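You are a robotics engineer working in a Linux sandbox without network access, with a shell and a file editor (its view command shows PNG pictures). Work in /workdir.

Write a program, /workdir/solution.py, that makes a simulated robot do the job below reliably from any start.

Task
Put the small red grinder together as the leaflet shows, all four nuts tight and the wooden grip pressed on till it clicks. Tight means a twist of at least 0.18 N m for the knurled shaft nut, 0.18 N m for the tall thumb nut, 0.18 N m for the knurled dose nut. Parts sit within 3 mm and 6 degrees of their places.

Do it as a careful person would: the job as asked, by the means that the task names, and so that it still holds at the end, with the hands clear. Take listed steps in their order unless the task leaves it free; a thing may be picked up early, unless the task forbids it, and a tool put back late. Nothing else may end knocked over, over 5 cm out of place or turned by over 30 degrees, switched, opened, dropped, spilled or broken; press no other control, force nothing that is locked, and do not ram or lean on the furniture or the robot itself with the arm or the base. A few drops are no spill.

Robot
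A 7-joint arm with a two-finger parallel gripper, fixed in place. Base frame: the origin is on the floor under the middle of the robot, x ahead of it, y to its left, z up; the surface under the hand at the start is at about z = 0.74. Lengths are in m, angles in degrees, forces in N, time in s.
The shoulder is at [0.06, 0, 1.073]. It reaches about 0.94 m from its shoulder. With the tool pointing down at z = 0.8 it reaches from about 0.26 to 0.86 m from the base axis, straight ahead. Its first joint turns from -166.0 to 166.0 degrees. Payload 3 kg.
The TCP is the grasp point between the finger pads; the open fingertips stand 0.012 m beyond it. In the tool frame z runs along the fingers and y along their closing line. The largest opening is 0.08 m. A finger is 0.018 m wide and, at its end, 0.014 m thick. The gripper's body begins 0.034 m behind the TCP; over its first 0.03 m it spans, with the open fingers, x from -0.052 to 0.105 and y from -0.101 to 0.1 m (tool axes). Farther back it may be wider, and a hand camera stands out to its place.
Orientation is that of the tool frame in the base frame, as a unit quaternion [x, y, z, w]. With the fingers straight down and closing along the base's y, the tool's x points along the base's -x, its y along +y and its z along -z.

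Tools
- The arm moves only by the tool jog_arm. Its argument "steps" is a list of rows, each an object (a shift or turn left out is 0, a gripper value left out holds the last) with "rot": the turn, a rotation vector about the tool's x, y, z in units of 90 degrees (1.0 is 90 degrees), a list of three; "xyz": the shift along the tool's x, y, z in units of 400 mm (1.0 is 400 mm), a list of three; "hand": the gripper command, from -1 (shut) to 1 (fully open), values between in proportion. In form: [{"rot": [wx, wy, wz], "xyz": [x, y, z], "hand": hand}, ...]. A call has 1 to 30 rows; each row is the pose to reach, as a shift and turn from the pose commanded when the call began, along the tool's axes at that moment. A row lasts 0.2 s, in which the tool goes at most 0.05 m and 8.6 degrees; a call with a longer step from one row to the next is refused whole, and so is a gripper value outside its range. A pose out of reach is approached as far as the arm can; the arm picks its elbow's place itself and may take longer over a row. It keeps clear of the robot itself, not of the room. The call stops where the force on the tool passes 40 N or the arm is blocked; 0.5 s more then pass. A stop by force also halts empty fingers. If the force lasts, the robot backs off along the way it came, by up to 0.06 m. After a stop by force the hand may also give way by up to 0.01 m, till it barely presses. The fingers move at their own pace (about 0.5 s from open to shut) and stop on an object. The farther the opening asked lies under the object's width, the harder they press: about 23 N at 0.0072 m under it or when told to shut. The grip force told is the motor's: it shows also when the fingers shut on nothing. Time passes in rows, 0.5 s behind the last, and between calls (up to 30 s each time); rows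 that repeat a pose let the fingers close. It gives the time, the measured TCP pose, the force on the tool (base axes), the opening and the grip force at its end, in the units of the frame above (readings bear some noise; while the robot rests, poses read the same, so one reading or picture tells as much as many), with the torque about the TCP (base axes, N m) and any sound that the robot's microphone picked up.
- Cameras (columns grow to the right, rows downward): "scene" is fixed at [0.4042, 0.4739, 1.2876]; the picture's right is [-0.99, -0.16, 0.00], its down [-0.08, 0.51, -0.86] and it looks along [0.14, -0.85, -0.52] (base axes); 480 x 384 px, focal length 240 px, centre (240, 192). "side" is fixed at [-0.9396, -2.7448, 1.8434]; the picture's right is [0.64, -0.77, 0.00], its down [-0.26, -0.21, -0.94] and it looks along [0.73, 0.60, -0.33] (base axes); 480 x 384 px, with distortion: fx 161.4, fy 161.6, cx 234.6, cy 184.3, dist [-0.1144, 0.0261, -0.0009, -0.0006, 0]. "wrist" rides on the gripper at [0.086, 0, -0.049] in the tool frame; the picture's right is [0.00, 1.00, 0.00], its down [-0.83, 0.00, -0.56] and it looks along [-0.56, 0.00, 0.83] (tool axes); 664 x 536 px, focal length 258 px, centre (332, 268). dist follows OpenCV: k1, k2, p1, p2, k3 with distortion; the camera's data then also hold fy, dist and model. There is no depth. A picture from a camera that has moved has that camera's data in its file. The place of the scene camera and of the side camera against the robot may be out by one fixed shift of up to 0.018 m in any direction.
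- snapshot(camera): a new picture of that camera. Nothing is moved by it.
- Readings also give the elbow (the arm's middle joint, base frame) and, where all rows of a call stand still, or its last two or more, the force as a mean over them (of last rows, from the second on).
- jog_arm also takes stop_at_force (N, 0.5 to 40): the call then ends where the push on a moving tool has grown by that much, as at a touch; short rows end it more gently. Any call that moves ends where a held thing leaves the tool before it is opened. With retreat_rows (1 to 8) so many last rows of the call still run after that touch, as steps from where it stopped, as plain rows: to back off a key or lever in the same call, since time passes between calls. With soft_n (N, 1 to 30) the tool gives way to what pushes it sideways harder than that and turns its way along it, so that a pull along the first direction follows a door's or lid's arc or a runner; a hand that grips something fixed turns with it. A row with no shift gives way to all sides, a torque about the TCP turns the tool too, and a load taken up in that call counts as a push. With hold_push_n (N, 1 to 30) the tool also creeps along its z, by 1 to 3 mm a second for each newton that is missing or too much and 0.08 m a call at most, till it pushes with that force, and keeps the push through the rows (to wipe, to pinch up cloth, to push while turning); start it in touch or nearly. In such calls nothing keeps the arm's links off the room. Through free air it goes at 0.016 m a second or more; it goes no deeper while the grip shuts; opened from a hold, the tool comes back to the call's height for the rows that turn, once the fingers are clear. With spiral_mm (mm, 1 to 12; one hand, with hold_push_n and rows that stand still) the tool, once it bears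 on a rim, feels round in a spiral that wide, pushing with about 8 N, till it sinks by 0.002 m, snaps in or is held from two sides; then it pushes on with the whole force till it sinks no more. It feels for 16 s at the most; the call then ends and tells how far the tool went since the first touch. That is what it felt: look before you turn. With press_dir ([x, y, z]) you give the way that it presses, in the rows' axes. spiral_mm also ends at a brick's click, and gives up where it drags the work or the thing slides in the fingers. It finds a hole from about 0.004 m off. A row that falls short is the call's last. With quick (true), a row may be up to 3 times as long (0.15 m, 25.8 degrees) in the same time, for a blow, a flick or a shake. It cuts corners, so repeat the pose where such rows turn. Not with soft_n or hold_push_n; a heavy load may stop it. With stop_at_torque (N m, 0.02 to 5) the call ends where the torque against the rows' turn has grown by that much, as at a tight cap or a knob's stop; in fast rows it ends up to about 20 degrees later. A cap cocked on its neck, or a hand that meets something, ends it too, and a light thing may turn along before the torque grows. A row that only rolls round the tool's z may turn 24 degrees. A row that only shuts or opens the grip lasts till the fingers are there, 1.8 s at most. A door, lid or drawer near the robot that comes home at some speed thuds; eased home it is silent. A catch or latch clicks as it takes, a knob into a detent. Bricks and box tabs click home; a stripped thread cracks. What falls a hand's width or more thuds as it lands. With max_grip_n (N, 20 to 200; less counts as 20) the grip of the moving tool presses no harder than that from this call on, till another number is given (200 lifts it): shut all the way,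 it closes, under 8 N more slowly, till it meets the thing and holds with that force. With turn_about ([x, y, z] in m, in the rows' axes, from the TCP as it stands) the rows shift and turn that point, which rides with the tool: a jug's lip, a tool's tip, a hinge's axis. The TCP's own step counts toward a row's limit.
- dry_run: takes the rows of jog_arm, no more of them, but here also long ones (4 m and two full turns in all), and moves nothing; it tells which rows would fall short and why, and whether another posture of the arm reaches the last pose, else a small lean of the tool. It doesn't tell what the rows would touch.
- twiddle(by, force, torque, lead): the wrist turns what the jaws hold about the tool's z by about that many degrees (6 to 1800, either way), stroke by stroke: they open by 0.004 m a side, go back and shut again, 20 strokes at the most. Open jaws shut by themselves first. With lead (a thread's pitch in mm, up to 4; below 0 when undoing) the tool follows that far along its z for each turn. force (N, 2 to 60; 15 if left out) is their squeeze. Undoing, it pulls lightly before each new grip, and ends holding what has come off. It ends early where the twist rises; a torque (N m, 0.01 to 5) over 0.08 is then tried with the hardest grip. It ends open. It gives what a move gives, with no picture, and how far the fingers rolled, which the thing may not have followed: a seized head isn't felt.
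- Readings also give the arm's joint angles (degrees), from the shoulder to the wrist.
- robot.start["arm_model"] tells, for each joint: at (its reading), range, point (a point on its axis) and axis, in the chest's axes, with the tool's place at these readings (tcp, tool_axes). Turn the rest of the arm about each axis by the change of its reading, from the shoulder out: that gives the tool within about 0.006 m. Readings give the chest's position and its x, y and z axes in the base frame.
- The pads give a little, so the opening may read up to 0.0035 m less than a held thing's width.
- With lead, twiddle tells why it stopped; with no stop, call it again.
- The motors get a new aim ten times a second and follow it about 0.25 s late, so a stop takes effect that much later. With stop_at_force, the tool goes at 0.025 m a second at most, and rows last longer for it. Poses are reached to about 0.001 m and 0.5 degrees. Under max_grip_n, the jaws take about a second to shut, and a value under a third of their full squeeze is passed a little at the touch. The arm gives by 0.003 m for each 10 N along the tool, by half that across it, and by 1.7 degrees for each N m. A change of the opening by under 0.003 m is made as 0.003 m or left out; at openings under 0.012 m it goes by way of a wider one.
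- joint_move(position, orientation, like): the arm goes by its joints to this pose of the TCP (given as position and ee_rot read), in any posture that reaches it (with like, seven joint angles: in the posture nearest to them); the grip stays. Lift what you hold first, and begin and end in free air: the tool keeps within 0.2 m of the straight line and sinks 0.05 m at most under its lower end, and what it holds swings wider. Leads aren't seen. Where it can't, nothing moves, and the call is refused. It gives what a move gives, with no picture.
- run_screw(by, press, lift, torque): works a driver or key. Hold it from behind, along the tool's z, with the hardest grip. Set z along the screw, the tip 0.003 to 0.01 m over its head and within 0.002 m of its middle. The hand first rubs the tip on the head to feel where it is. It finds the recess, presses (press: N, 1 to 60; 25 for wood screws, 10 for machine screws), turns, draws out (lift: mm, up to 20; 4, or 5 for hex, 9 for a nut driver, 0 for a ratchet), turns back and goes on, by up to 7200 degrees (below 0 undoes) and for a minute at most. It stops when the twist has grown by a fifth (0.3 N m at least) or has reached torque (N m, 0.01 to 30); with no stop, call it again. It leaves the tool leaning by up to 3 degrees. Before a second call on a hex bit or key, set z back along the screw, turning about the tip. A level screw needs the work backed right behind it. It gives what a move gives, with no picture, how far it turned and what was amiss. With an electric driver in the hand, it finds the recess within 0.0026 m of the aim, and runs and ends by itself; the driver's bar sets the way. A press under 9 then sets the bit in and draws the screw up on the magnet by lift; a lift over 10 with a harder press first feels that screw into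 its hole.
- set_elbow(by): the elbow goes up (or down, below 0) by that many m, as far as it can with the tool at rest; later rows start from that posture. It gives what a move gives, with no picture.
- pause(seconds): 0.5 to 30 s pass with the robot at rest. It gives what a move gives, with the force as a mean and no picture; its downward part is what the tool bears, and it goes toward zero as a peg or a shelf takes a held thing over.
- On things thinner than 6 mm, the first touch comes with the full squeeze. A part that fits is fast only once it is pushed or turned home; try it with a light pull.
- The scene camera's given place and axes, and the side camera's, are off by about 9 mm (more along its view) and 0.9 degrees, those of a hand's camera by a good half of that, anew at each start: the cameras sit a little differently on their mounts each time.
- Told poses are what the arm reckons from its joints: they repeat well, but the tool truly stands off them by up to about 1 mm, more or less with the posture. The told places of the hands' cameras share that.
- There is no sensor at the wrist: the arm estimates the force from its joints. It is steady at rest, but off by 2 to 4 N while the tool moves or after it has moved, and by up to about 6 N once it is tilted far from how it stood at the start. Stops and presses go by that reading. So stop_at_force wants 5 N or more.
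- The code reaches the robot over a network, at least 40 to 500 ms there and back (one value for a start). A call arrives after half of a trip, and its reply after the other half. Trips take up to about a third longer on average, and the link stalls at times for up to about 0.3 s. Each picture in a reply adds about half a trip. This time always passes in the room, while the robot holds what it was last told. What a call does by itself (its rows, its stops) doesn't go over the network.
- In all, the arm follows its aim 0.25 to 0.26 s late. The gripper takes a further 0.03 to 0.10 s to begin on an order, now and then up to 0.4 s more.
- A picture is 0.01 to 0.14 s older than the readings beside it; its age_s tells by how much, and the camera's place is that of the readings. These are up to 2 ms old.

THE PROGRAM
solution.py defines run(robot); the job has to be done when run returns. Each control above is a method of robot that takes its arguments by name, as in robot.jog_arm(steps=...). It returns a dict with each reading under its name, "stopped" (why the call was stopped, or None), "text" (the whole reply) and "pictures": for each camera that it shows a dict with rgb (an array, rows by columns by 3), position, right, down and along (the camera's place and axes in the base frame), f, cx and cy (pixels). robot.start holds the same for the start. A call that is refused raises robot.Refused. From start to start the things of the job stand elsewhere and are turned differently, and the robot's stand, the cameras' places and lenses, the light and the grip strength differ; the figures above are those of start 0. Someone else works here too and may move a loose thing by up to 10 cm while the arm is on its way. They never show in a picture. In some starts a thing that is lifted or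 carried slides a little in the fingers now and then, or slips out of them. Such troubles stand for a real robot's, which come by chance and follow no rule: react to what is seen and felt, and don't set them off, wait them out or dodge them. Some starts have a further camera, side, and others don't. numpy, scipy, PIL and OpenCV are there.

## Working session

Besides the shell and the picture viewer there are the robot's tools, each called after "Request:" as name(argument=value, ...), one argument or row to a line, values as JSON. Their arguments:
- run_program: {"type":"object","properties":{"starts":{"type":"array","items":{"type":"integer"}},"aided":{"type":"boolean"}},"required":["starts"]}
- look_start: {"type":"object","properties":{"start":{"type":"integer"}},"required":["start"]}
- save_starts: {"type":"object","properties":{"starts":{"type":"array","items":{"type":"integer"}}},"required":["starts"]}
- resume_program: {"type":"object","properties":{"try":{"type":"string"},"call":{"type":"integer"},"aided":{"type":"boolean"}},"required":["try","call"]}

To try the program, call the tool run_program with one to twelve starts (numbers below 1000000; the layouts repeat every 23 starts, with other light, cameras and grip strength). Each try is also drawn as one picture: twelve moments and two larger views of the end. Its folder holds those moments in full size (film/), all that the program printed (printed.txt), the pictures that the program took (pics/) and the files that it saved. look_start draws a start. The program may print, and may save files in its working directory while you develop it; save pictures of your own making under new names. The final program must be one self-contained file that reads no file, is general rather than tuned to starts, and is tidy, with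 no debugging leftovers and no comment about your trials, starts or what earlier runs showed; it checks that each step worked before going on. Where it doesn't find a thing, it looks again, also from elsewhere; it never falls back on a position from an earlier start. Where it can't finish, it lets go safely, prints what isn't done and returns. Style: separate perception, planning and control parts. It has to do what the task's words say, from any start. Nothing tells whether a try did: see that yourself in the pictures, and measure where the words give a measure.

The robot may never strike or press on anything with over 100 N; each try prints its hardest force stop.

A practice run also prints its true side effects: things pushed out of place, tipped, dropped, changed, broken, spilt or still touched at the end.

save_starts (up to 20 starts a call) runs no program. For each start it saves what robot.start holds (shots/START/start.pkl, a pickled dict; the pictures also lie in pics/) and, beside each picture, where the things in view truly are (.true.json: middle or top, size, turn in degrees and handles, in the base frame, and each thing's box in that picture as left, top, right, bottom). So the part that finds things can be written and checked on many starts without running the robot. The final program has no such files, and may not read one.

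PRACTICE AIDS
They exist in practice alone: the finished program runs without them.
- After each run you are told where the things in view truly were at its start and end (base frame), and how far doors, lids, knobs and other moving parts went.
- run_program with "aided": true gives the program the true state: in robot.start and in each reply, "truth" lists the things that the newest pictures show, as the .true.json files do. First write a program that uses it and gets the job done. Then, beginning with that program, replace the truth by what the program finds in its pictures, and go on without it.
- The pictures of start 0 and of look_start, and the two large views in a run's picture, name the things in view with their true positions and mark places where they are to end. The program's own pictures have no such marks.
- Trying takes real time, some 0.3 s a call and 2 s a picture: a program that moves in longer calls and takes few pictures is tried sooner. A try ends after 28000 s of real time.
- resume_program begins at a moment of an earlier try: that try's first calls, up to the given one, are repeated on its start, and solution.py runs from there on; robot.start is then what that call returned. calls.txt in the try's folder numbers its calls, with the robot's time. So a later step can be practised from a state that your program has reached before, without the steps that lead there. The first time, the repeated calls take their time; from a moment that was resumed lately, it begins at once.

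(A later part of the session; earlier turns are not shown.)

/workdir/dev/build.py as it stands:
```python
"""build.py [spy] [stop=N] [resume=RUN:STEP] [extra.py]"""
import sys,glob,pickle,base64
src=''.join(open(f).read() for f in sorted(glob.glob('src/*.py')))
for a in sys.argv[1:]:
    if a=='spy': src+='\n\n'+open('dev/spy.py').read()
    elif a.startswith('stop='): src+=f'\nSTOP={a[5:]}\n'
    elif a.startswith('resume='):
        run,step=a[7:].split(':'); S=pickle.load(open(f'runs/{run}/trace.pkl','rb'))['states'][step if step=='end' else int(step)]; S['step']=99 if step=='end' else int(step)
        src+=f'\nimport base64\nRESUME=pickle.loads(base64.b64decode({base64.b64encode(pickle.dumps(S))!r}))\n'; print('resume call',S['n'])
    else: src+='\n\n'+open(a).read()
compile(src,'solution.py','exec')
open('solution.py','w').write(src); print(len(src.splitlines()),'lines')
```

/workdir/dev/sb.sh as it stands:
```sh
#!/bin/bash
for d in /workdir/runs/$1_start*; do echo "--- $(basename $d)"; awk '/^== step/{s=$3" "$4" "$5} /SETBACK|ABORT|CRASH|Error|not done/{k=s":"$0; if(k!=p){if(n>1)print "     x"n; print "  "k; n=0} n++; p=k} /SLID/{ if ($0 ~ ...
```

```bash
cd /workdir && python3 dev/build.py spy
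```

```text
2925 lines
```

Request:
run_program(
  starts=[149,150,151,175,153,154,155,156,157,158,159,160],
  aided=true,
)

```text
start 149: the program ran to its end; ended at 2660 s after 1028 calls; force stops 0; side effects: none; picture: runs/029_start149/film.png
truly, at the start (base frame, m): burr carrier middle [0.188, 0.731, 0.747], turned 160.0 degrees; burr ring middle [0.109, 0.655, 0.744], turned 96.0 degrees; coil spring middle [0.204, 0.374, 0.751], turned 118.0 degrees; coil spring middle [0.205, 0.662, 0.751], turned 59.0 degrees; burr housing middle [0.026, 0.784, 0.765], turned 48.0 degrees; amber hopper middle [0.375, 0.665, 0.789], turned 134.0 degrees; finger guard middle [0.269, 0.802, 0.778], turned 93.0 degrees; large hopper lid middle [0.627, 0.387, 0.755], turned -26.0 degrees; doser star middle [0.288, 0.227, 0.75], turned -98.0 degrees; dose plate middle [0.577, 0.218, 0.747], turned 43.0 degrees; doser sweeper middle [0.57, 0.126, 0.746], turned -136.0 degrees; doser glass middle [0.77, 0.168, 0.779], turned 54.0 degrees; small doser lid middle [0.611, 0.043, 0.755], turned -109.0 degrees; grounds tray middle [0.447, 0.27, 0.748], turned -49.0 degrees; knurled shaft nut middle [-0.02, 0.537, 0.747], turned 17.0 degrees; tall thumb nut middle [0.252, 0.529, 0.753], turned -119.0 degrees
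truly, at the end (base frame, m): burr ring middle [0.427, 0.457, 0.897], turned 117.0 degrees; burr housing middle [0.428, 0.457, 0.912], turned -45.0 degrees; amber hopper middle [0.258, 0.66, 0.782], turned 112.0 degrees; finger guard middle [0.269, 0.802, 0.778], turned 93.0 degrees; large hopper lid middle [0.627, 0.387, 0.755], turned -26.0 degrees; doser star middle [0.349, 0.377, 0.85], turned 18.0 degrees; dose plate middle [0.349, 0.377, 0.867], turned 179.0 degrees; doser sweeper middle [0.349, 0.377, 0.88], turned 136.0 degrees; doser glass middle [0.347, 0.376, 0.879], turned -44.0 degrees; small doser lid middle [0.349, 0.378, 0.927], turned -83.0 degrees; grounds tray middle [0.447, 0.27, 0.748], turned -49.0 degrees; knurled shaft nut middle [0.428, 0.456, 0.909], turned -52.0 degrees; tall thumb nut middle [0.39, 0.494, 0.932], turned -137.0 degrees; tall thumb nut middle [0.466, 0.418, 0.932], turned -1.0 degrees; knurled dose nut middle [0.349, 0.377, 0.895], turned 101.0 degrees; wooden lever grip middle [0.412, 0.313, 0.849], turned -14.0 degrees
not done hopper

start 150: the program ran to its end; ended at 2463 s after 876 calls; force stops 2, the hardest at 41 N; side effects: none; picture: runs/029_start150/film.png
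truly, at the start (base frame, m): burr carrier middle [0.393, 0.095, 0.747], turned -27.0 degrees; burr ring middle [0.751, 0.346, 0.744], turned -21.0 degrees; coil spring middle [0.576, 0.259, 0.751], turned -179.0 degrees; burr housing middle [0.605, 0.38, 0.765], turned -90.0 degrees; amber hopper middle [0.724, 0.202, 0.789], turned 57.0 degrees; finger guard middle [0.748, 0.479, 0.778], turned -17.0 degrees; large hopper lid middle [0.671, -0.13, 0.755], turned -102.0 degrees; doser star middle [0.549, -0.13, 0.75], turned -83.0 degrees; dose plate middle [0.673, -0.363, 0.747], turned 54.0 degrees; doser sweeper middle [0.564, -0.478, 0.746], turned 147.0 degrees; doser glass middle [0.696, -0.258, 0.779], turned -87.0 degrees; small doser lid middle [0.495, -0.304, 0.755], turned 119.0 degrees; grounds tray middle [0.43, -0.16, 0.748], turned -90.0 degrees; knurled shaft nut middle [0.534, 0.168, 0.747], turned 157.0 degrees; tall thumb nut middle [0.534, 0.484, 0.753], turned -70.0 degrees; tall thumb nut middle [0.436, 0.155, 0.752], turned -52.0 degrees
truly, at the end (base frame, m): coil spring middle [0.625, -0.034, 0.896], turned 122.0 degrees; burr housing middle [0.626, 0.019, 0.912], turned -90.0 degrees; amber hopper middle [0.626, 0.019, 0.973], turned 37.0 degrees; large hopper lid middle [0.626, 0.019, 1.031], turned -123.0 degrees; dose plate middle [0.513, 0.019, 0.867], turned -96.0 degrees; doser glass middle [0.512, 0.02, 0.879], turned -90.0 degrees; small doser lid middle [0.514, 0.02, 0.927], turned 138.0 degrees; grounds tray middle [0.489, 0.019, 0.764], turned -90.0 degrees; tall thumb nut middle [0.625, -0.034, 0.932], turned -41.0 degrees; wooden lever grip middle [0.513, -0.07, 0.849], turned -107.0 degrees

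start 151: the program ran to its end; ended at 2601 s after 897 calls; force stops 1, the hardest at 64 N; side effects: none; picture: runs/029_start151/film.png
truly, at the start (base frame, m): burr carrier middle [0.169, 0.802, 0.747], turned -37.0 degrees; burr ring middle [0.066, 0.52, 0.744], turned 141.0 degrees; coil spring middle [0.19, 0.453, 0.751], turned -140.0 degrees; coil spring middle [0.101, 0.493, 0.747], turned 56.0 degrees; burr housing middle [0.04, 0.687, 0.765], turned 133.0 degrees; amber hopper middle [0.407, 0.588, 0.789], turned -175.0 degrees; finger guard middle [0.259, 0.735, 0.778], turned -107.0 degrees; large hopper lid middle [0.485, 0.384, 0.755], turned 56.0 degrees; doser star middle [0.619, 0.324, 0.75], turned -47.0 degrees; dose plate middle [0.531, 0.207, 0.747], turned -60.0 degrees; doser sweeper middle [0.414, 0.097, 0.746], turned 86.0 degrees; doser glass middle [0.684, 0.227, 0.779], turned 48.0 degrees; small doser lid middle [0.528, 0.059, 0.755], turned 31.0 degrees; grounds tray middle [0.311, 0.211, 0.748], turned -49.0 degrees; knurled shaft nut middle [-0.083, 0.696, 0.747], turned 127.0 degrees; tall thumb nut middle [0.242, 0.546, 0.753], turned 56.0 degrees
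truly, at the end (base frame, m): coil spring middle [0.396, 0.418, 0.896], turned -40.0 degrees; burr housing middle [0.357, 0.457, 0.912], turned -45.0 degrees; amber hopper middle [0.357, 0.458, 0.973], turned -109.0 degrees; large hopper lid middle [0.357, 0.458, 1.031], turned 1.0 degrees; doser star middle [0.278, 0.377, 0.85], turned 75.0 degrees; dose plate middle [0.278, 0.377, 0.867], turned 94.0 degrees; doser glass middle [0.276, 0.376, 0.879], turned -44.0 degrees; small doser lid middle [0.278, 0.377, 0.927], turned 57.0 degrees; grounds tray middle [0.261, 0.359, 0.764], turned 135.0 degrees; tall thumb nut middle [0.319, 0.494, 0.932], turned 78.0 degrees; tall thumb nut middle [0.395, 0.418, 0.932], turned -13.0 degrees; wooden lever grip middle [0.341, 0.313, 0.849], turned -55.0 degrees

start 175: the program ran to its end; ended at 2262 s after 845 calls; force stops 0; side effects: none; picture: runs/029_start175/film.png
truly, at the start (base frame, m): burr carrier middle [0.412, 0.499, 0.747], turned 99.0 degrees; burr ring middle [0.295, 0.562, 0.744], turned 47.0 degrees; coil spring middle [0.314, 0.495, 0.751], turned 131.0 degrees; burr housing middle [0.301, 0.707, 0.765], turned -42.0 degrees; amber hopper middle [0.535, 0.614, 0.789], turned -55.0 degrees; finger guard middle [0.459, 0.759, 0.778], turned -65.0 degrees; large hopper lid middle [0.685, 0.544, 0.755], turned 59.0 degrees; doser star middle [0.867, 0.082, 0.75], turned -135.0 degrees; dose plate middle [0.75, 0.201, 0.747], turned -30.0 degrees; doser sweeper middle [0.849, 0.19, 0.746], turned 46.0 degrees; doser glass middle [0.669, 0.055, 0.779], turned -48.0 degrees; small doser lid middle [0.706, 0.307, 0.755], turned -34.0 degrees; grounds tray middle [0.57, 0.248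, 0.748], turned -46.0 degrees; knurled shaft nut middle [0.115, 0.705, 0.747], turned -103.0 degrees; tall thumb nut middle [0.327, 0.549, 0.753], turned -125.0 degrees; tall thumb nut middle [0.387, 0.586, 0.753], turned 15.0 degrees
truly, at the end (base frame, m): coil spring middle [0.531, 0.495, 0.896], turned -89.0 degrees; burr housing middle [0.57, 0.456, 0.912], turned -45.0 degrees; amber hopper middle [0.569, 0.456, 0.973], turned -58.0 degrees; large hopper lid middle [0.569, 0.456, 1.031], turned -86.0 degrees; doser glass middle [0.488, 0.375, 0.879], turned -45.0 degrees; small doser lid middle [0.49, 0.376, 0.927], turned -29.0 degrees; grounds tray middle [0.472, 0.36, 0.764], turned -45.0 degrees; tall thumb nut middle [0.531, 0.494, 0.932], turned -11.0 degrees; wooden lever grip middle [0.554, 0.313, 0.849], turned -34.0 degrees

start 153: the program ran to its end; ended at 2415 s after 841 calls; force stops 0; side effects: none; picture: runs/029_start153/film.png
truly, at the start (base frame, m): burr carrier middle [0.303, 0.747, 0.747], turned -18.0 degrees; burr ring middle [0.228, 0.252, 0.744], turned 117.0 degrees; coil spring middle [0.129, 0.449, 0.751], turned 38.0 degrees; coil spring middle [0.195, 0.761, 0.751], turned -152.0 degrees; burr housing middle [0.154, 0.66, 0.765], turned -55.0 degrees; amber hopper middle [0.305, 0.579, 0.789], turned 60.0 degrees; finger guard middle [0.017, 0.756, 0.778], turned 170.0 degrees; large hopper lid middle [0.532, 0.361, 0.755], turned -47.0 degrees; doser star middle [0.494, 0.538, 0.75], turned -105.0 degrees; dose plate middle [0.426, 0.274, 0.747], turned -116.0 degrees; doser sweeper middle [0.417, 0.103, 0.746], turned 48.0 degrees; doser glass middle [0.616, 0.213, 0.779], turned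 -24.0 degrees; small doser lid middle [0.577, 0.076, 0.755], turned -131.0 degrees; grounds tray middle [0.334, 0.186, 0.748], turned -43.0 degrees; knurled shaft nut middle [0.102, 0.817, 0.747], turned -179.0 degrees; tall thumb nut middle [0.034, 0.575, 0.753], turned -161.0 degrees
truly, at the end (base frame, m): burr ring middle [0.357, 0.456, 0.897], turned 143.0 degrees; burr housing middle [0.357, 0.456, 0.912], turned -46.0 degrees; amber hopper middle [0.358, 0.456, 0.973], turned 74.0 degrees; finger guard middle [0.358, 0.455, 0.975], turned 138.0 degrees; large hopper lid middle [0.358, 0.456, 1.031], turned -72.0 degrees; doser star middle [0.278, 0.377, 0.85], turned 135.0 degrees; dose plate middle [0.278, 0.377, 0.867], turned 49.0 degrees; doser sweeper middle [0.278, 0.377, 0.88], turned -45.0 degrees; doser glass middle [0.276, 0.375, 0.879], turned -45.0 degrees; small doser lid middle [0.278, 0.377, 0.927], turned -116.0 degrees; grounds tray middle [0.261, 0.359, 0.764], turned 135.0 degrees; tall thumb nut middle [0.395, 0.418, 0.932], turned 9.0 degrees; wooden lever grip middle [0.341, 0.313, 0.849], turned -33.0 degrees

start 154: the program ran to its end; ended at 2462 s after 927 calls; force stops 0; side effects: none; picture: runs/029_start154/film.png
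truly, at the start (base frame, m): burr carrier middle [0.785, -0.043, 0.747], turned 180.0 degrees; burr ring middle [0.529, 0.246, 0.744], turned 156.0 degrees; coil spring middle [0.478, 0.159, 0.751], turned -46.0 degrees; coil spring middle [0.391, 0.46, 0.751], turned 132.0 degrees; burr housing middle [0.636, 0.386, 0.765], turned -89.0 degrees; amber hopper middle [0.398, 0.01, 0.789], turned -100.0 degrees; finger guard middle [0.74, 0.455, 0.778], turned -148.0 degrees; large hopper lid middle [0.67, -0.167, 0.755], turned -86.0 degrees; doser star middle [0.539, -0.138, 0.75], turned -87.0 degrees; dose plate middle [0.461, -0.273, 0.747], turned -108.0 degrees; doser sweeper middle [0.514, -0.394, 0.746], turned 37.0 degrees; doser glass middle [0.673, -0.304, 0.779], turned -163.0 degrees; small doser lid middle [0.401, -0.417, 0.755], turned 154.0 degrees; grounds tray middle [0.42, -0.156, 0.748], turned 102.0 degrees; knurled shaft nut middle [0.502, 0.545, 0.747], turned -91.0 degrees; tall thumb nut middle [0.443, 0.483, 0.753], turned -68.0 degrees
truly, at the end (base frame, m): coil spring middle [0.626, 0.074, 0.896], turned -45.0 degrees; coil spring middle [0.625, -0.034, 0.896], turned 117.0 degrees; burr housing middle [0.626, 0.019, 0.912], turned -90.0 degrees; amber hopper middle [0.626, 0.02, 0.973], turned -51.0 degrees; finger guard middle [0.626, 0.019, 0.975], turned -158.0 degrees; large hopper lid middle [0.626, 0.019, 1.031], turned 14.0 degrees; doser star middle [0.513, 0.019, 0.85], turned 150.0 degrees; dose plate middle [0.513, 0.02, 0.867], turned 11.0 degrees; doser glass middle [0.511, 0.02, 0.879], turned -88.0 degrees; small doser lid middle [0.514, 0.02, 0.927], turned -176.0 degrees; grounds tray middle [0.489, 0.019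, 0.764], turned 90.0 degrees; tall thumb nut middle [0.625, -0.034, 0.932], turned -47.0 degrees; tall thumb nut middle [0.625, 0.074, 0.932], turned 26.0 degrees; wooden lever grip middle [0.513, -0.07, 0.849], turned -84.0 degrees

start 155: the program ran to its end; ended at 1108 s after 412 calls; force stops 0; side effects: none; picture: runs/029_start155/film.png
truly, at the start (base frame, m): burr carrier middle [0.655, 0.364, 0.747], turned -79.0 degrees; burr ring middle [0.189, 0.481, 0.744], turned -108.0 degrees; coil spring middle [0.146, 0.304, 0.751], turned 20.0 degrees; coil spring middle [0.148, 0.436, 0.751], turned -13.0 degrees; burr housing middle [0.298, 0.613, 0.765], turned 169.0 degrees; amber hopper middle [0.519, 0.468, 0.789], turned -124.0 degrees; finger guard middle [0.266, 0.388, 0.778], turned 145.0 degrees; large hopper lid middle [0.754, 0.138, 0.755], turned -30.0 degrees; doser star middle [0.745, 0.307, 0.75], turned -126.0 degrees; dose plate middle [0.686, 0.013, 0.747], turned -134.0 degrees; doser sweeper middle [0.814, -0.053, 0.746], turned -49.0 degrees; doser glass middle [0.866, 0.057, 0.779], turned -61.0 degrees; small doser lid middle [0.718, -0.179, 0.755], turned 35.0 degrees; grounds tray middle [0.567, 0.056, 0.748], turned 134.0 degrees; knurled shaft nut middle [0.299, 0.318, 0.747], turned -57.0 degrees; tall thumb nut middle [0.349, 0.175, 0.753], turned 123.0 degrees
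truly, at the end (base frame, m): burr carrier middle [0.569, 0.246, 0.892], turned -166.0 degrees; burr ring middle [0.569, 0.244, 0.897], turned -132.0 degrees; coil spring middle [0.525, 0.335, 0.747], turned 57.0 degrees; burr housing middle [0.298, 0.613, 0.765], turned 169.0 degrees; amber hopper middle [0.519, 0.468, 0.789], turned -124.0 degrees; finger guard middle [0.266, 0.388, 0.778], turned 145.0 degrees; large hopper lid middle [0.754, 0.138, 0.755], turned -30.0 degrees; doser star middle [0.745, 0.307, 0.75], turned -126.0 degrees; dose plate middle [0.686, 0.013, 0.747], turned -134.0 degrees; doser sweeper middle [0.814, -0.053, 0.746], turned -49.0 degrees; doser glass middle [0.866, 0.057, 0.779], turned -61.0 degrees; small doser lid middle [0.718, -0.179, 0.755], turned 35.0 degrees; grounds tray middle [0.567, 0.056, 0.748], turned 134.0 degrees; knurled shaft nut middle [0.569, 0.244, 0.909], turned -139.0 degrees; tall thumb nut middle [0.349, 0.175, 0.753], turned 123.0 degrees; tall thumb nut middle [0.457, 0.312, 0.753], turned 45.0 degrees
not done spring

start 156: the program ran to its end; ended at 2292 s after 853 calls; force stops 0; side effects: none; picture: runs/029_start156/film.png
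truly, at the start (base frame, m): burr carrier middle [0.466, 0.563, 0.747], turned -86.0 degrees; burr ring middle [0.151, 0.449, 0.744], turned 120.0 degrees; coil spring middle [0.114, 0.404, 0.751], turned 140.0 degrees; burr housing middle [0.016, 0.763, 0.765], turned -99.0 degrees; amber hopper middle [0.199, 0.572, 0.79], turned -172.0 degrees; finger guard middle [0.238, 0.738, 0.778], turned 147.0 degrees; large hopper lid middle [0.439, 0.276, 0.755], turned -35.0 degrees; doser star middle [0.447, 0.09, 0.75], turned 30.0 degrees; dose plate middle [0.522, 0.177, 0.747], turned 156.0 degrees; doser sweeper middle [0.627, 0.078, 0.746], turned -134.0 degrees; doser glass middle [0.653, 0.203, 0.779], turned -35.0 degrees; small doser lid middle [0.539, -0.015, 0.755], turned 84.0 degrees; grounds tray middle [0.332, 0.182, 0.748], turned -45.0 degrees; tall thumb nut middle [0.103, 0.359, 0.753], turned 146.0 degrees; tall thumb nut middle [0.316, 0.254, 0.751], turned -25.0 degrees; knurled dose nut middle [0.254, 0.233, 0.749], turned 77.0 degrees
truly, at the end (base frame, m): coil spring middle [0.395, 0.418, 0.896], turned -95.0 degrees; burr housing middle [0.358, 0.456, 0.912], turned -46.0 degrees; amber hopper middle [0.357, 0.457, 0.973], turned 163.0 degrees; large hopper lid middle [0.357, 0.456, 1.031], turned 50.0 degrees; doser glass middle [0.276, 0.376, 0.879], turned -45.0 degrees; small doser lid middle [0.278, 0.378, 0.927], turned 109.0 degrees; grounds tray middle [0.261, 0.359, 0.764], turned 135.0 degrees; tall thumb nut middle [0.395, 0.418, 0.932], turned 3.0 degrees; wooden lever grip middle [0.342, 0.313, 0.849], turned -34.0 degrees
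truly, parts that move: brown carton front top flap turns from 90 (shut) to 0 (open) degrees: 0 at the start, 0 to 0 on the way, 0 at the end; brown carton back top flap turns from 90 (shut) to 0 (open) degrees: 0 at the start, 0 to 0 on the way, 0 at the end

start 157: the program ran to its end; ended at 2532 s after 882 calls; force stops 0; side effects: none; picture: runs/029_start157/film.png
truly, at the start (base frame, m): burr carrier middle [0.468, -0.237, 0.747], turned 14.0 degrees; burr ring middle [0.712, -0.385, 0.744], turned 134.0 degrees; coil spring middle [0.682, -0.249, 0.751], turned 139.0 degrees; coil spring middle [0.519, -0.3, 0.751], turned -162.0 degrees; burr housing middle [0.665, 0.07, 0.765], turned 20.0 degrees; amber hopper middle [0.615, -0.457, 0.789], turned -78.0 degrees; finger guard middle [0.792, -0.326, 0.778], turned 142.0 degrees; large hopper lid middle [0.335, -0.609, 0.755], turned -138.0 degrees; doser star middle [0.264, -0.51, 0.75], turned -59.0 degrees; dose plate middle [0.314, -0.244, 0.747], turned -115.0 degrees; doser sweeper middle [0.017, -0.597, 0.746], turned 121.0 degrees; doser glass middle [0.202, -0.735, 0.779], turned -170.0 degrees; small doser lid middle [0.109, -0.551, 0.755], turned 57.0 degrees; grounds tray middle [0.179, -0.413, 0.748], turned -130.0 degrees; knurled shaft nut middle [0.667, -0.07, 0.747], turned 74.0 degrees; tall thumb nut middle [0.77, -0.133, 0.753], turned 27.0 degrees
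truly, at the end (base frame, m): burr carrier middle [0.456, -0.429, 0.892], turned -15.0 degrees; coil spring middle [0.419, -0.466, 0.896], turned 124.0 degrees; coil spring middle [0.494, -0.39, 0.896], turned -36.0 degrees; burr housing middle [0.456, -0.428, 0.912], turned -135.0 degrees; amber hopper middle [0.456, -0.428, 0.973], turned -43.0 degrees; finger guard middle [0.456, -0.428, 0.975], turned 146.0 degrees; large hopper lid middle [0.456, -0.428, 1.031], turned 167.0 degrees; doser star middle [0.377, -0.349, 0.85], turned 106.0 degrees; dose plate middle [0.377, -0.349, 0.867], turned 20.0 degrees; doser sweeper middle [0.377, -0.349, 0.88], turned -135.0 degrees; doser glass middle [0.376, -0.347, 0.879], turned -135.0 degrees; small doser lid middle [0.377, -0.35, 0.927], turned 92.0 degrees; grounds tray middle [0.36, -0.331, 0.764], turned -135.0 degrees; tall thumb nut middle [0.418, -0.466, 0.932], turned -91.0 degrees; tall thumb nut middle [0.494, -0.39, 0.932], turned -114.0 degrees; knurled dose nut middle [0.377, -0.349, 0.895], turned -171.0 degrees

start 158: the program ran to its end; ended at 3185 s after 1111 calls; force stops 0; side effects: none; picture: runs/029_start158/film.png
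truly, at the start (base frame, m): burr carrier middle [0.646, 0.396, 0.747], turned -127.0 degrees; burr ring middle [0.54, 0.014, 0.744], turned 31.0 degrees; coil spring middle [0.513, 0.25, 0.751], turned -27.0 degrees; coil spring middle [0.584, 0.074, 0.751], turned 82.0 degrees; burr housing middle [0.697, 0.264, 0.765], turned 165.0 degrees; amber hopper middle [0.893, 0.103, 0.789], turned 15.0 degrees; finger guard middle [0.744, 0.444, 0.778], turned 47.0 degrees; large hopper lid middle [0.849, -0.23, 0.755], turned 5.0 degrees; doser star middle [0.7, -0.178, 0.75], turned -85.0 degrees; dose plate middle [0.729, -0.273, 0.747], turned -92.0 degrees; doser sweeper middle [0.587, -0.134, 0.746], turned -177.0 degrees; doser glass middle [0.749, -0.477, 0.779], turned 108.0 degrees; small doser lid middle [0.623, -0.454, 0.755], turned -154.0 degrees; grounds tray middle [0.58, -0.21, 0.748], turned -90.0 degrees; knurled shaft nut middle [0.627, 0.108, 0.747], turned 92.0 degrees; tall thumb nut middle [0.726, 0.17, 0.753], turned -68.0 degrees
truly, at the end (base frame, m): coil spring middle [0.776, -0.084, 0.896], turned -18.0 degrees; burr housing middle [0.776, -0.03, 0.912], turned -90.0 degrees; amber hopper middle [0.776, -0.03, 0.973], turned 24.0 degrees; finger guard middle [0.775, -0.031, 0.975], turned -127.0 degrees; large hopper lid middle [0.776, -0.03, 1.031], turned -16.0 degrees; dose plate middle [0.663, -0.03, 0.867], turned 174.0 degrees; doser glass middle [0.66, -0.031, 0.879], turned -90.0 degrees; small doser lid middle [0.663, -0.031, 0.927], turned -124.0 degrees; grounds tray middle [0.638, -0.029, 0.764], turned -90.0 degrees; tall thumb nut middle [0.775, -0.084, 0.932], turned -85.0 degrees; tall thumb nut middle [0.775,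 0.024, 0.932], turned 72.0 degrees; wooden lever grip middle [0.663, -0.12, 0.849], turned -85.0 degrees

start 159: the program ran to its end; ended at 2279 s after 890 calls; force stops 0; side effects: none; picture: runs/029_start159/film.png
truly, at the start (base frame, m): burr carrier middle [0.444, 0.662, 0.747], turned 14.0 degrees; burr ring middle [0.099, 0.723, 0.744], turned -120.0 degrees; coil spring middle [0.266, 0.485, 0.751], turned 127.0 degrees; burr housing middle [0.22, 0.591, 0.765], turned -73.0 degrees; amber hopper middle [0.416, 0.483, 0.79], turned -171.0 degrees; finger guard middle [0.33, 0.69, 0.778], turned 99.0 degrees; large hopper lid middle [0.7, 0.261, 0.755], turned -51.0 degrees; doser star middle [0.632, 0.488, 0.75], turned 152.0 degrees; dose plate middle [0.634, 0.14, 0.747], turned 162.0 degrees; doser sweeper middle [0.731, -0.01, 0.746], turned -28.0 degrees; doser glass middle [0.86, 0.131, 0.779], turned -106.0 degrees; small doser lid middle [0.644, -0.052, 0.755], turned -53.0 degrees; grounds tray middle [0.467, 0.136, 0.748], turned -152.0 degrees; knurled shaft nut middle [0.187, 0.776, 0.747], turned 101.0 degrees; tall thumb nut middle [0.328, 0.167, 0.752], turned 51.0 degrees; tall thumb nut middle [0.293, 0.353, 0.753], turned 42.0 degrees
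truly, at the end (base frame, m): burr housing middle [0.499, 0.386, 0.912], turned -45.0 degrees; amber hopper middle [0.499, 0.385, 0.973], turned 113.0 degrees; large hopper lid middle [0.499, 0.386, 1.031], turned 22.0 degrees; doser star middle [0.42, 0.307, 0.85], turned -105.0 degrees; dose plate middle [0.42, 0.306, 0.867], turned -53.0 degrees; doser glass middle [0.418, 0.305, 0.879], turned -45.0 degrees; small doser lid middle [0.42, 0.306, 0.927], turned -8.0 degrees; grounds tray middle [0.401, 0.29, 0.764], turned 135.0 degrees; tall thumb nut middle [0.537, 0.347, 0.932], turned 60.0 degrees; tall thumb nut middle [0.46, 0.424, 0.932], turned 66.0 degrees; wooden lever grip middle [0.483, 0.243, 0.849], turned -10.0 degrees

start 160: the program ran to its end; ended at 2497 s after 884 calls; force stops 0; side effects: none; picture: runs/029_start160/film.png
truly, at the start (base frame, m): burr carrier middle [0.628, 0.426, 0.747], turned -77.0 degrees; burr ring middle [0.392, 0.276, 0.744], turned -154.0 degrees; coil spring middle [0.278, 0.41, 0.751], turned -170.0 degrees; burr housing middle [0.255, 0.559, 0.765], turned 138.0 degrees; amber hopper middle [0.449, 0.407, 0.792], turned -45.0 degrees; finger guard middle [0.543, 0.488, 0.778], turned -129.0 degrees; large hopper lid middle [0.761, 0.132, 0.755], turned -56.0 degrees; doser star middle [0.642, 0.071, 0.75], turned -34.0 degrees; dose plate middle [0.743, -0.02, 0.747], turned -148.0 degrees; doser sweeper middle [0.881, -0.21, 0.746], turned -43.0 degrees; doser glass middle [0.884, 0.041, 0.779], turned 158.0 degrees; small doser lid middle [0.691, -0.155, 0.755], turned -119.0 degrees; grounds tray middle [0.579, -0.054, 0.748], turned -49.0 degrees; knurled shaft nut middle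 [0.437, 0.589, 0.747], turned 54.0 degrees; tall thumb nut middle [0.362, 0.339, 0.753], turned 62.0 degrees; tall thumb nut middle [0.408, 0.028, 0.753], turned 4.0 degrees
truly, at the end (base frame, m): coil spring middle [0.607, 0.206, 0.896], turned 166.0 degrees; burr housing middle [0.569, 0.245, 0.912], turned -45.0 degrees; amber hopper middle [0.569, 0.244, 0.973], turned -69.0 degrees; large hopper lid middle [0.568, 0.244, 1.031], turned -101.0 degrees; doser star middle [0.49, 0.165, 0.85], turned -105.0 degrees; dose plate middle [0.49, 0.165, 0.867], turned 52.0 degrees; doser glass middle [0.488, 0.164, 0.879], turned -45.0 degrees; small doser lid middle [0.491, 0.166, 0.927], turned -104.0 degrees; grounds tray middle [0.472, 0.148, 0.764], turned -45.0 degrees; tall thumb nut middle [0.607, 0.206, 0.932], turned -43.0 degrees; tall thumb nut middle [0.531, 0.282, 0.932], turned -33.0 degrees; wooden lever grip middle [0.554, 0.101, 0.849], turned -16.0 degrees
```

```bash
cd /workdir && dev/sb.sh 029; grep -c "leant on" runs/029*/log.txt; wc -l src/*.py
```

```text
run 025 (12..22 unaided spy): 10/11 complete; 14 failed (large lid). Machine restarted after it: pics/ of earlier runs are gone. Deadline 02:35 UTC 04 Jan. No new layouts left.
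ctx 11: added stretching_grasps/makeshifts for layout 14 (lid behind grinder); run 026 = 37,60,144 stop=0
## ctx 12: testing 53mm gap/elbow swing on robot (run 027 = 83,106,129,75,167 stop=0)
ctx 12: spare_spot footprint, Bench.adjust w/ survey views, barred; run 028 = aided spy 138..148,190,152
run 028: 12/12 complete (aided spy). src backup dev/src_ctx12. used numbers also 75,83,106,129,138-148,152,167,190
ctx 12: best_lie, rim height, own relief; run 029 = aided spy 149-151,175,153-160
--- 029_start149
 1 burr ring: SETBACK the burr ring is not where it was
 1 burr ring: SETBACK something is not where it was
 1 burr ring: SETBACK the burr ring has slipped
 5 burr housing: track s0.82 SLID d[ 0.2 -0. 3.3] r[0. 0.4 2.1] TRUTH off[ 0.2 0.2 -0.9] tilt0 yaw-2
 7 thumb nut: SETBACK the thumb nut has slipped
 14 small lid: SETBACK the small lid has slipped
 15 hopper : SETBACK the hopper has slipped
 15 hopper : SETBACK the hand cannot get at the hopper
 x3
 15 hopper :not done hopper
--- 029_start150
 2 shaft nut: SETBACK the fingers did not close well on the shaft nut
 10 sweeper : SETBACK the sweeper does not sit right
 12 doser glass: track s0.66 SLID d[-2.5 0.4 1.5] r[-0.5 -2. -0.1] TRUTH off[ 2.6 0. -0.1] tilt2 yaw-360
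--- 029_start151
--- 029_start153
--- 029_start154
 3 spring : SETBACK the spring has slipped
 11 dose nut: track s0.81 SLID d[0.3 0. 2.4] r[-0.2 0.1 -0. ] 
--- 029_start155
 3 spring : SETBACK the spring is not where it was
 3 spring : SETBACK something is not where it was
 3 spring : SETBACK the spring has slipped
 4 spring : SETBACK the hand cannot get at the spring
 x3
 4 spring :not done spring
--- 029_start156
--- 029_start157
--- 029_start158
 7 thumb nut: SETBACK the thumb nut has slipped
 8 doser star: track s0.67 SLID d[-1.2 0. 2.3] r[ 1.3 -1.4 -1.6] TRUTH off[ 0.5 0.4 -0.6] tilt1 yaw-177
 9 dose plate: SETBACK the dose plate has slipped
 10 sweeper : SETBACK the sweeper does not sit right
 16 finger guard: SETBACK the finger guard has slipped
--- 029_start159
 8 doser star: SETBACK the doser star has slipped
--- 029_start160
--- 029_start175
runs/029_start149/log.txt:0
runs/029_start150/log.txt:0
runs/029_start151/log.txt:0
runs/029_start153/log.txt:0
runs/029_start154/log.txt:0
runs/029_start155/log.txt:0
runs/029_start156/log.txt:0
runs/029_start157/log.txt:0
runs/029_start158/log.txt:0
runs/029_start159/log.txt:0
runs/029_start160/log.txt:0
runs/029_start175/log.txt:0
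   257 src/a_geometry.py
   287 src/b_kit.py
   223 src/c_view.py
   279 src/d_find.py
   149 src/d_gone.py
   214 src/d_know.py
    91 src/e_chain.py
   641 src/f_plan.py
   132 src/g_arm.py
   313 src/h_hand.py
   227 src/i_job.py
  2813 total
```

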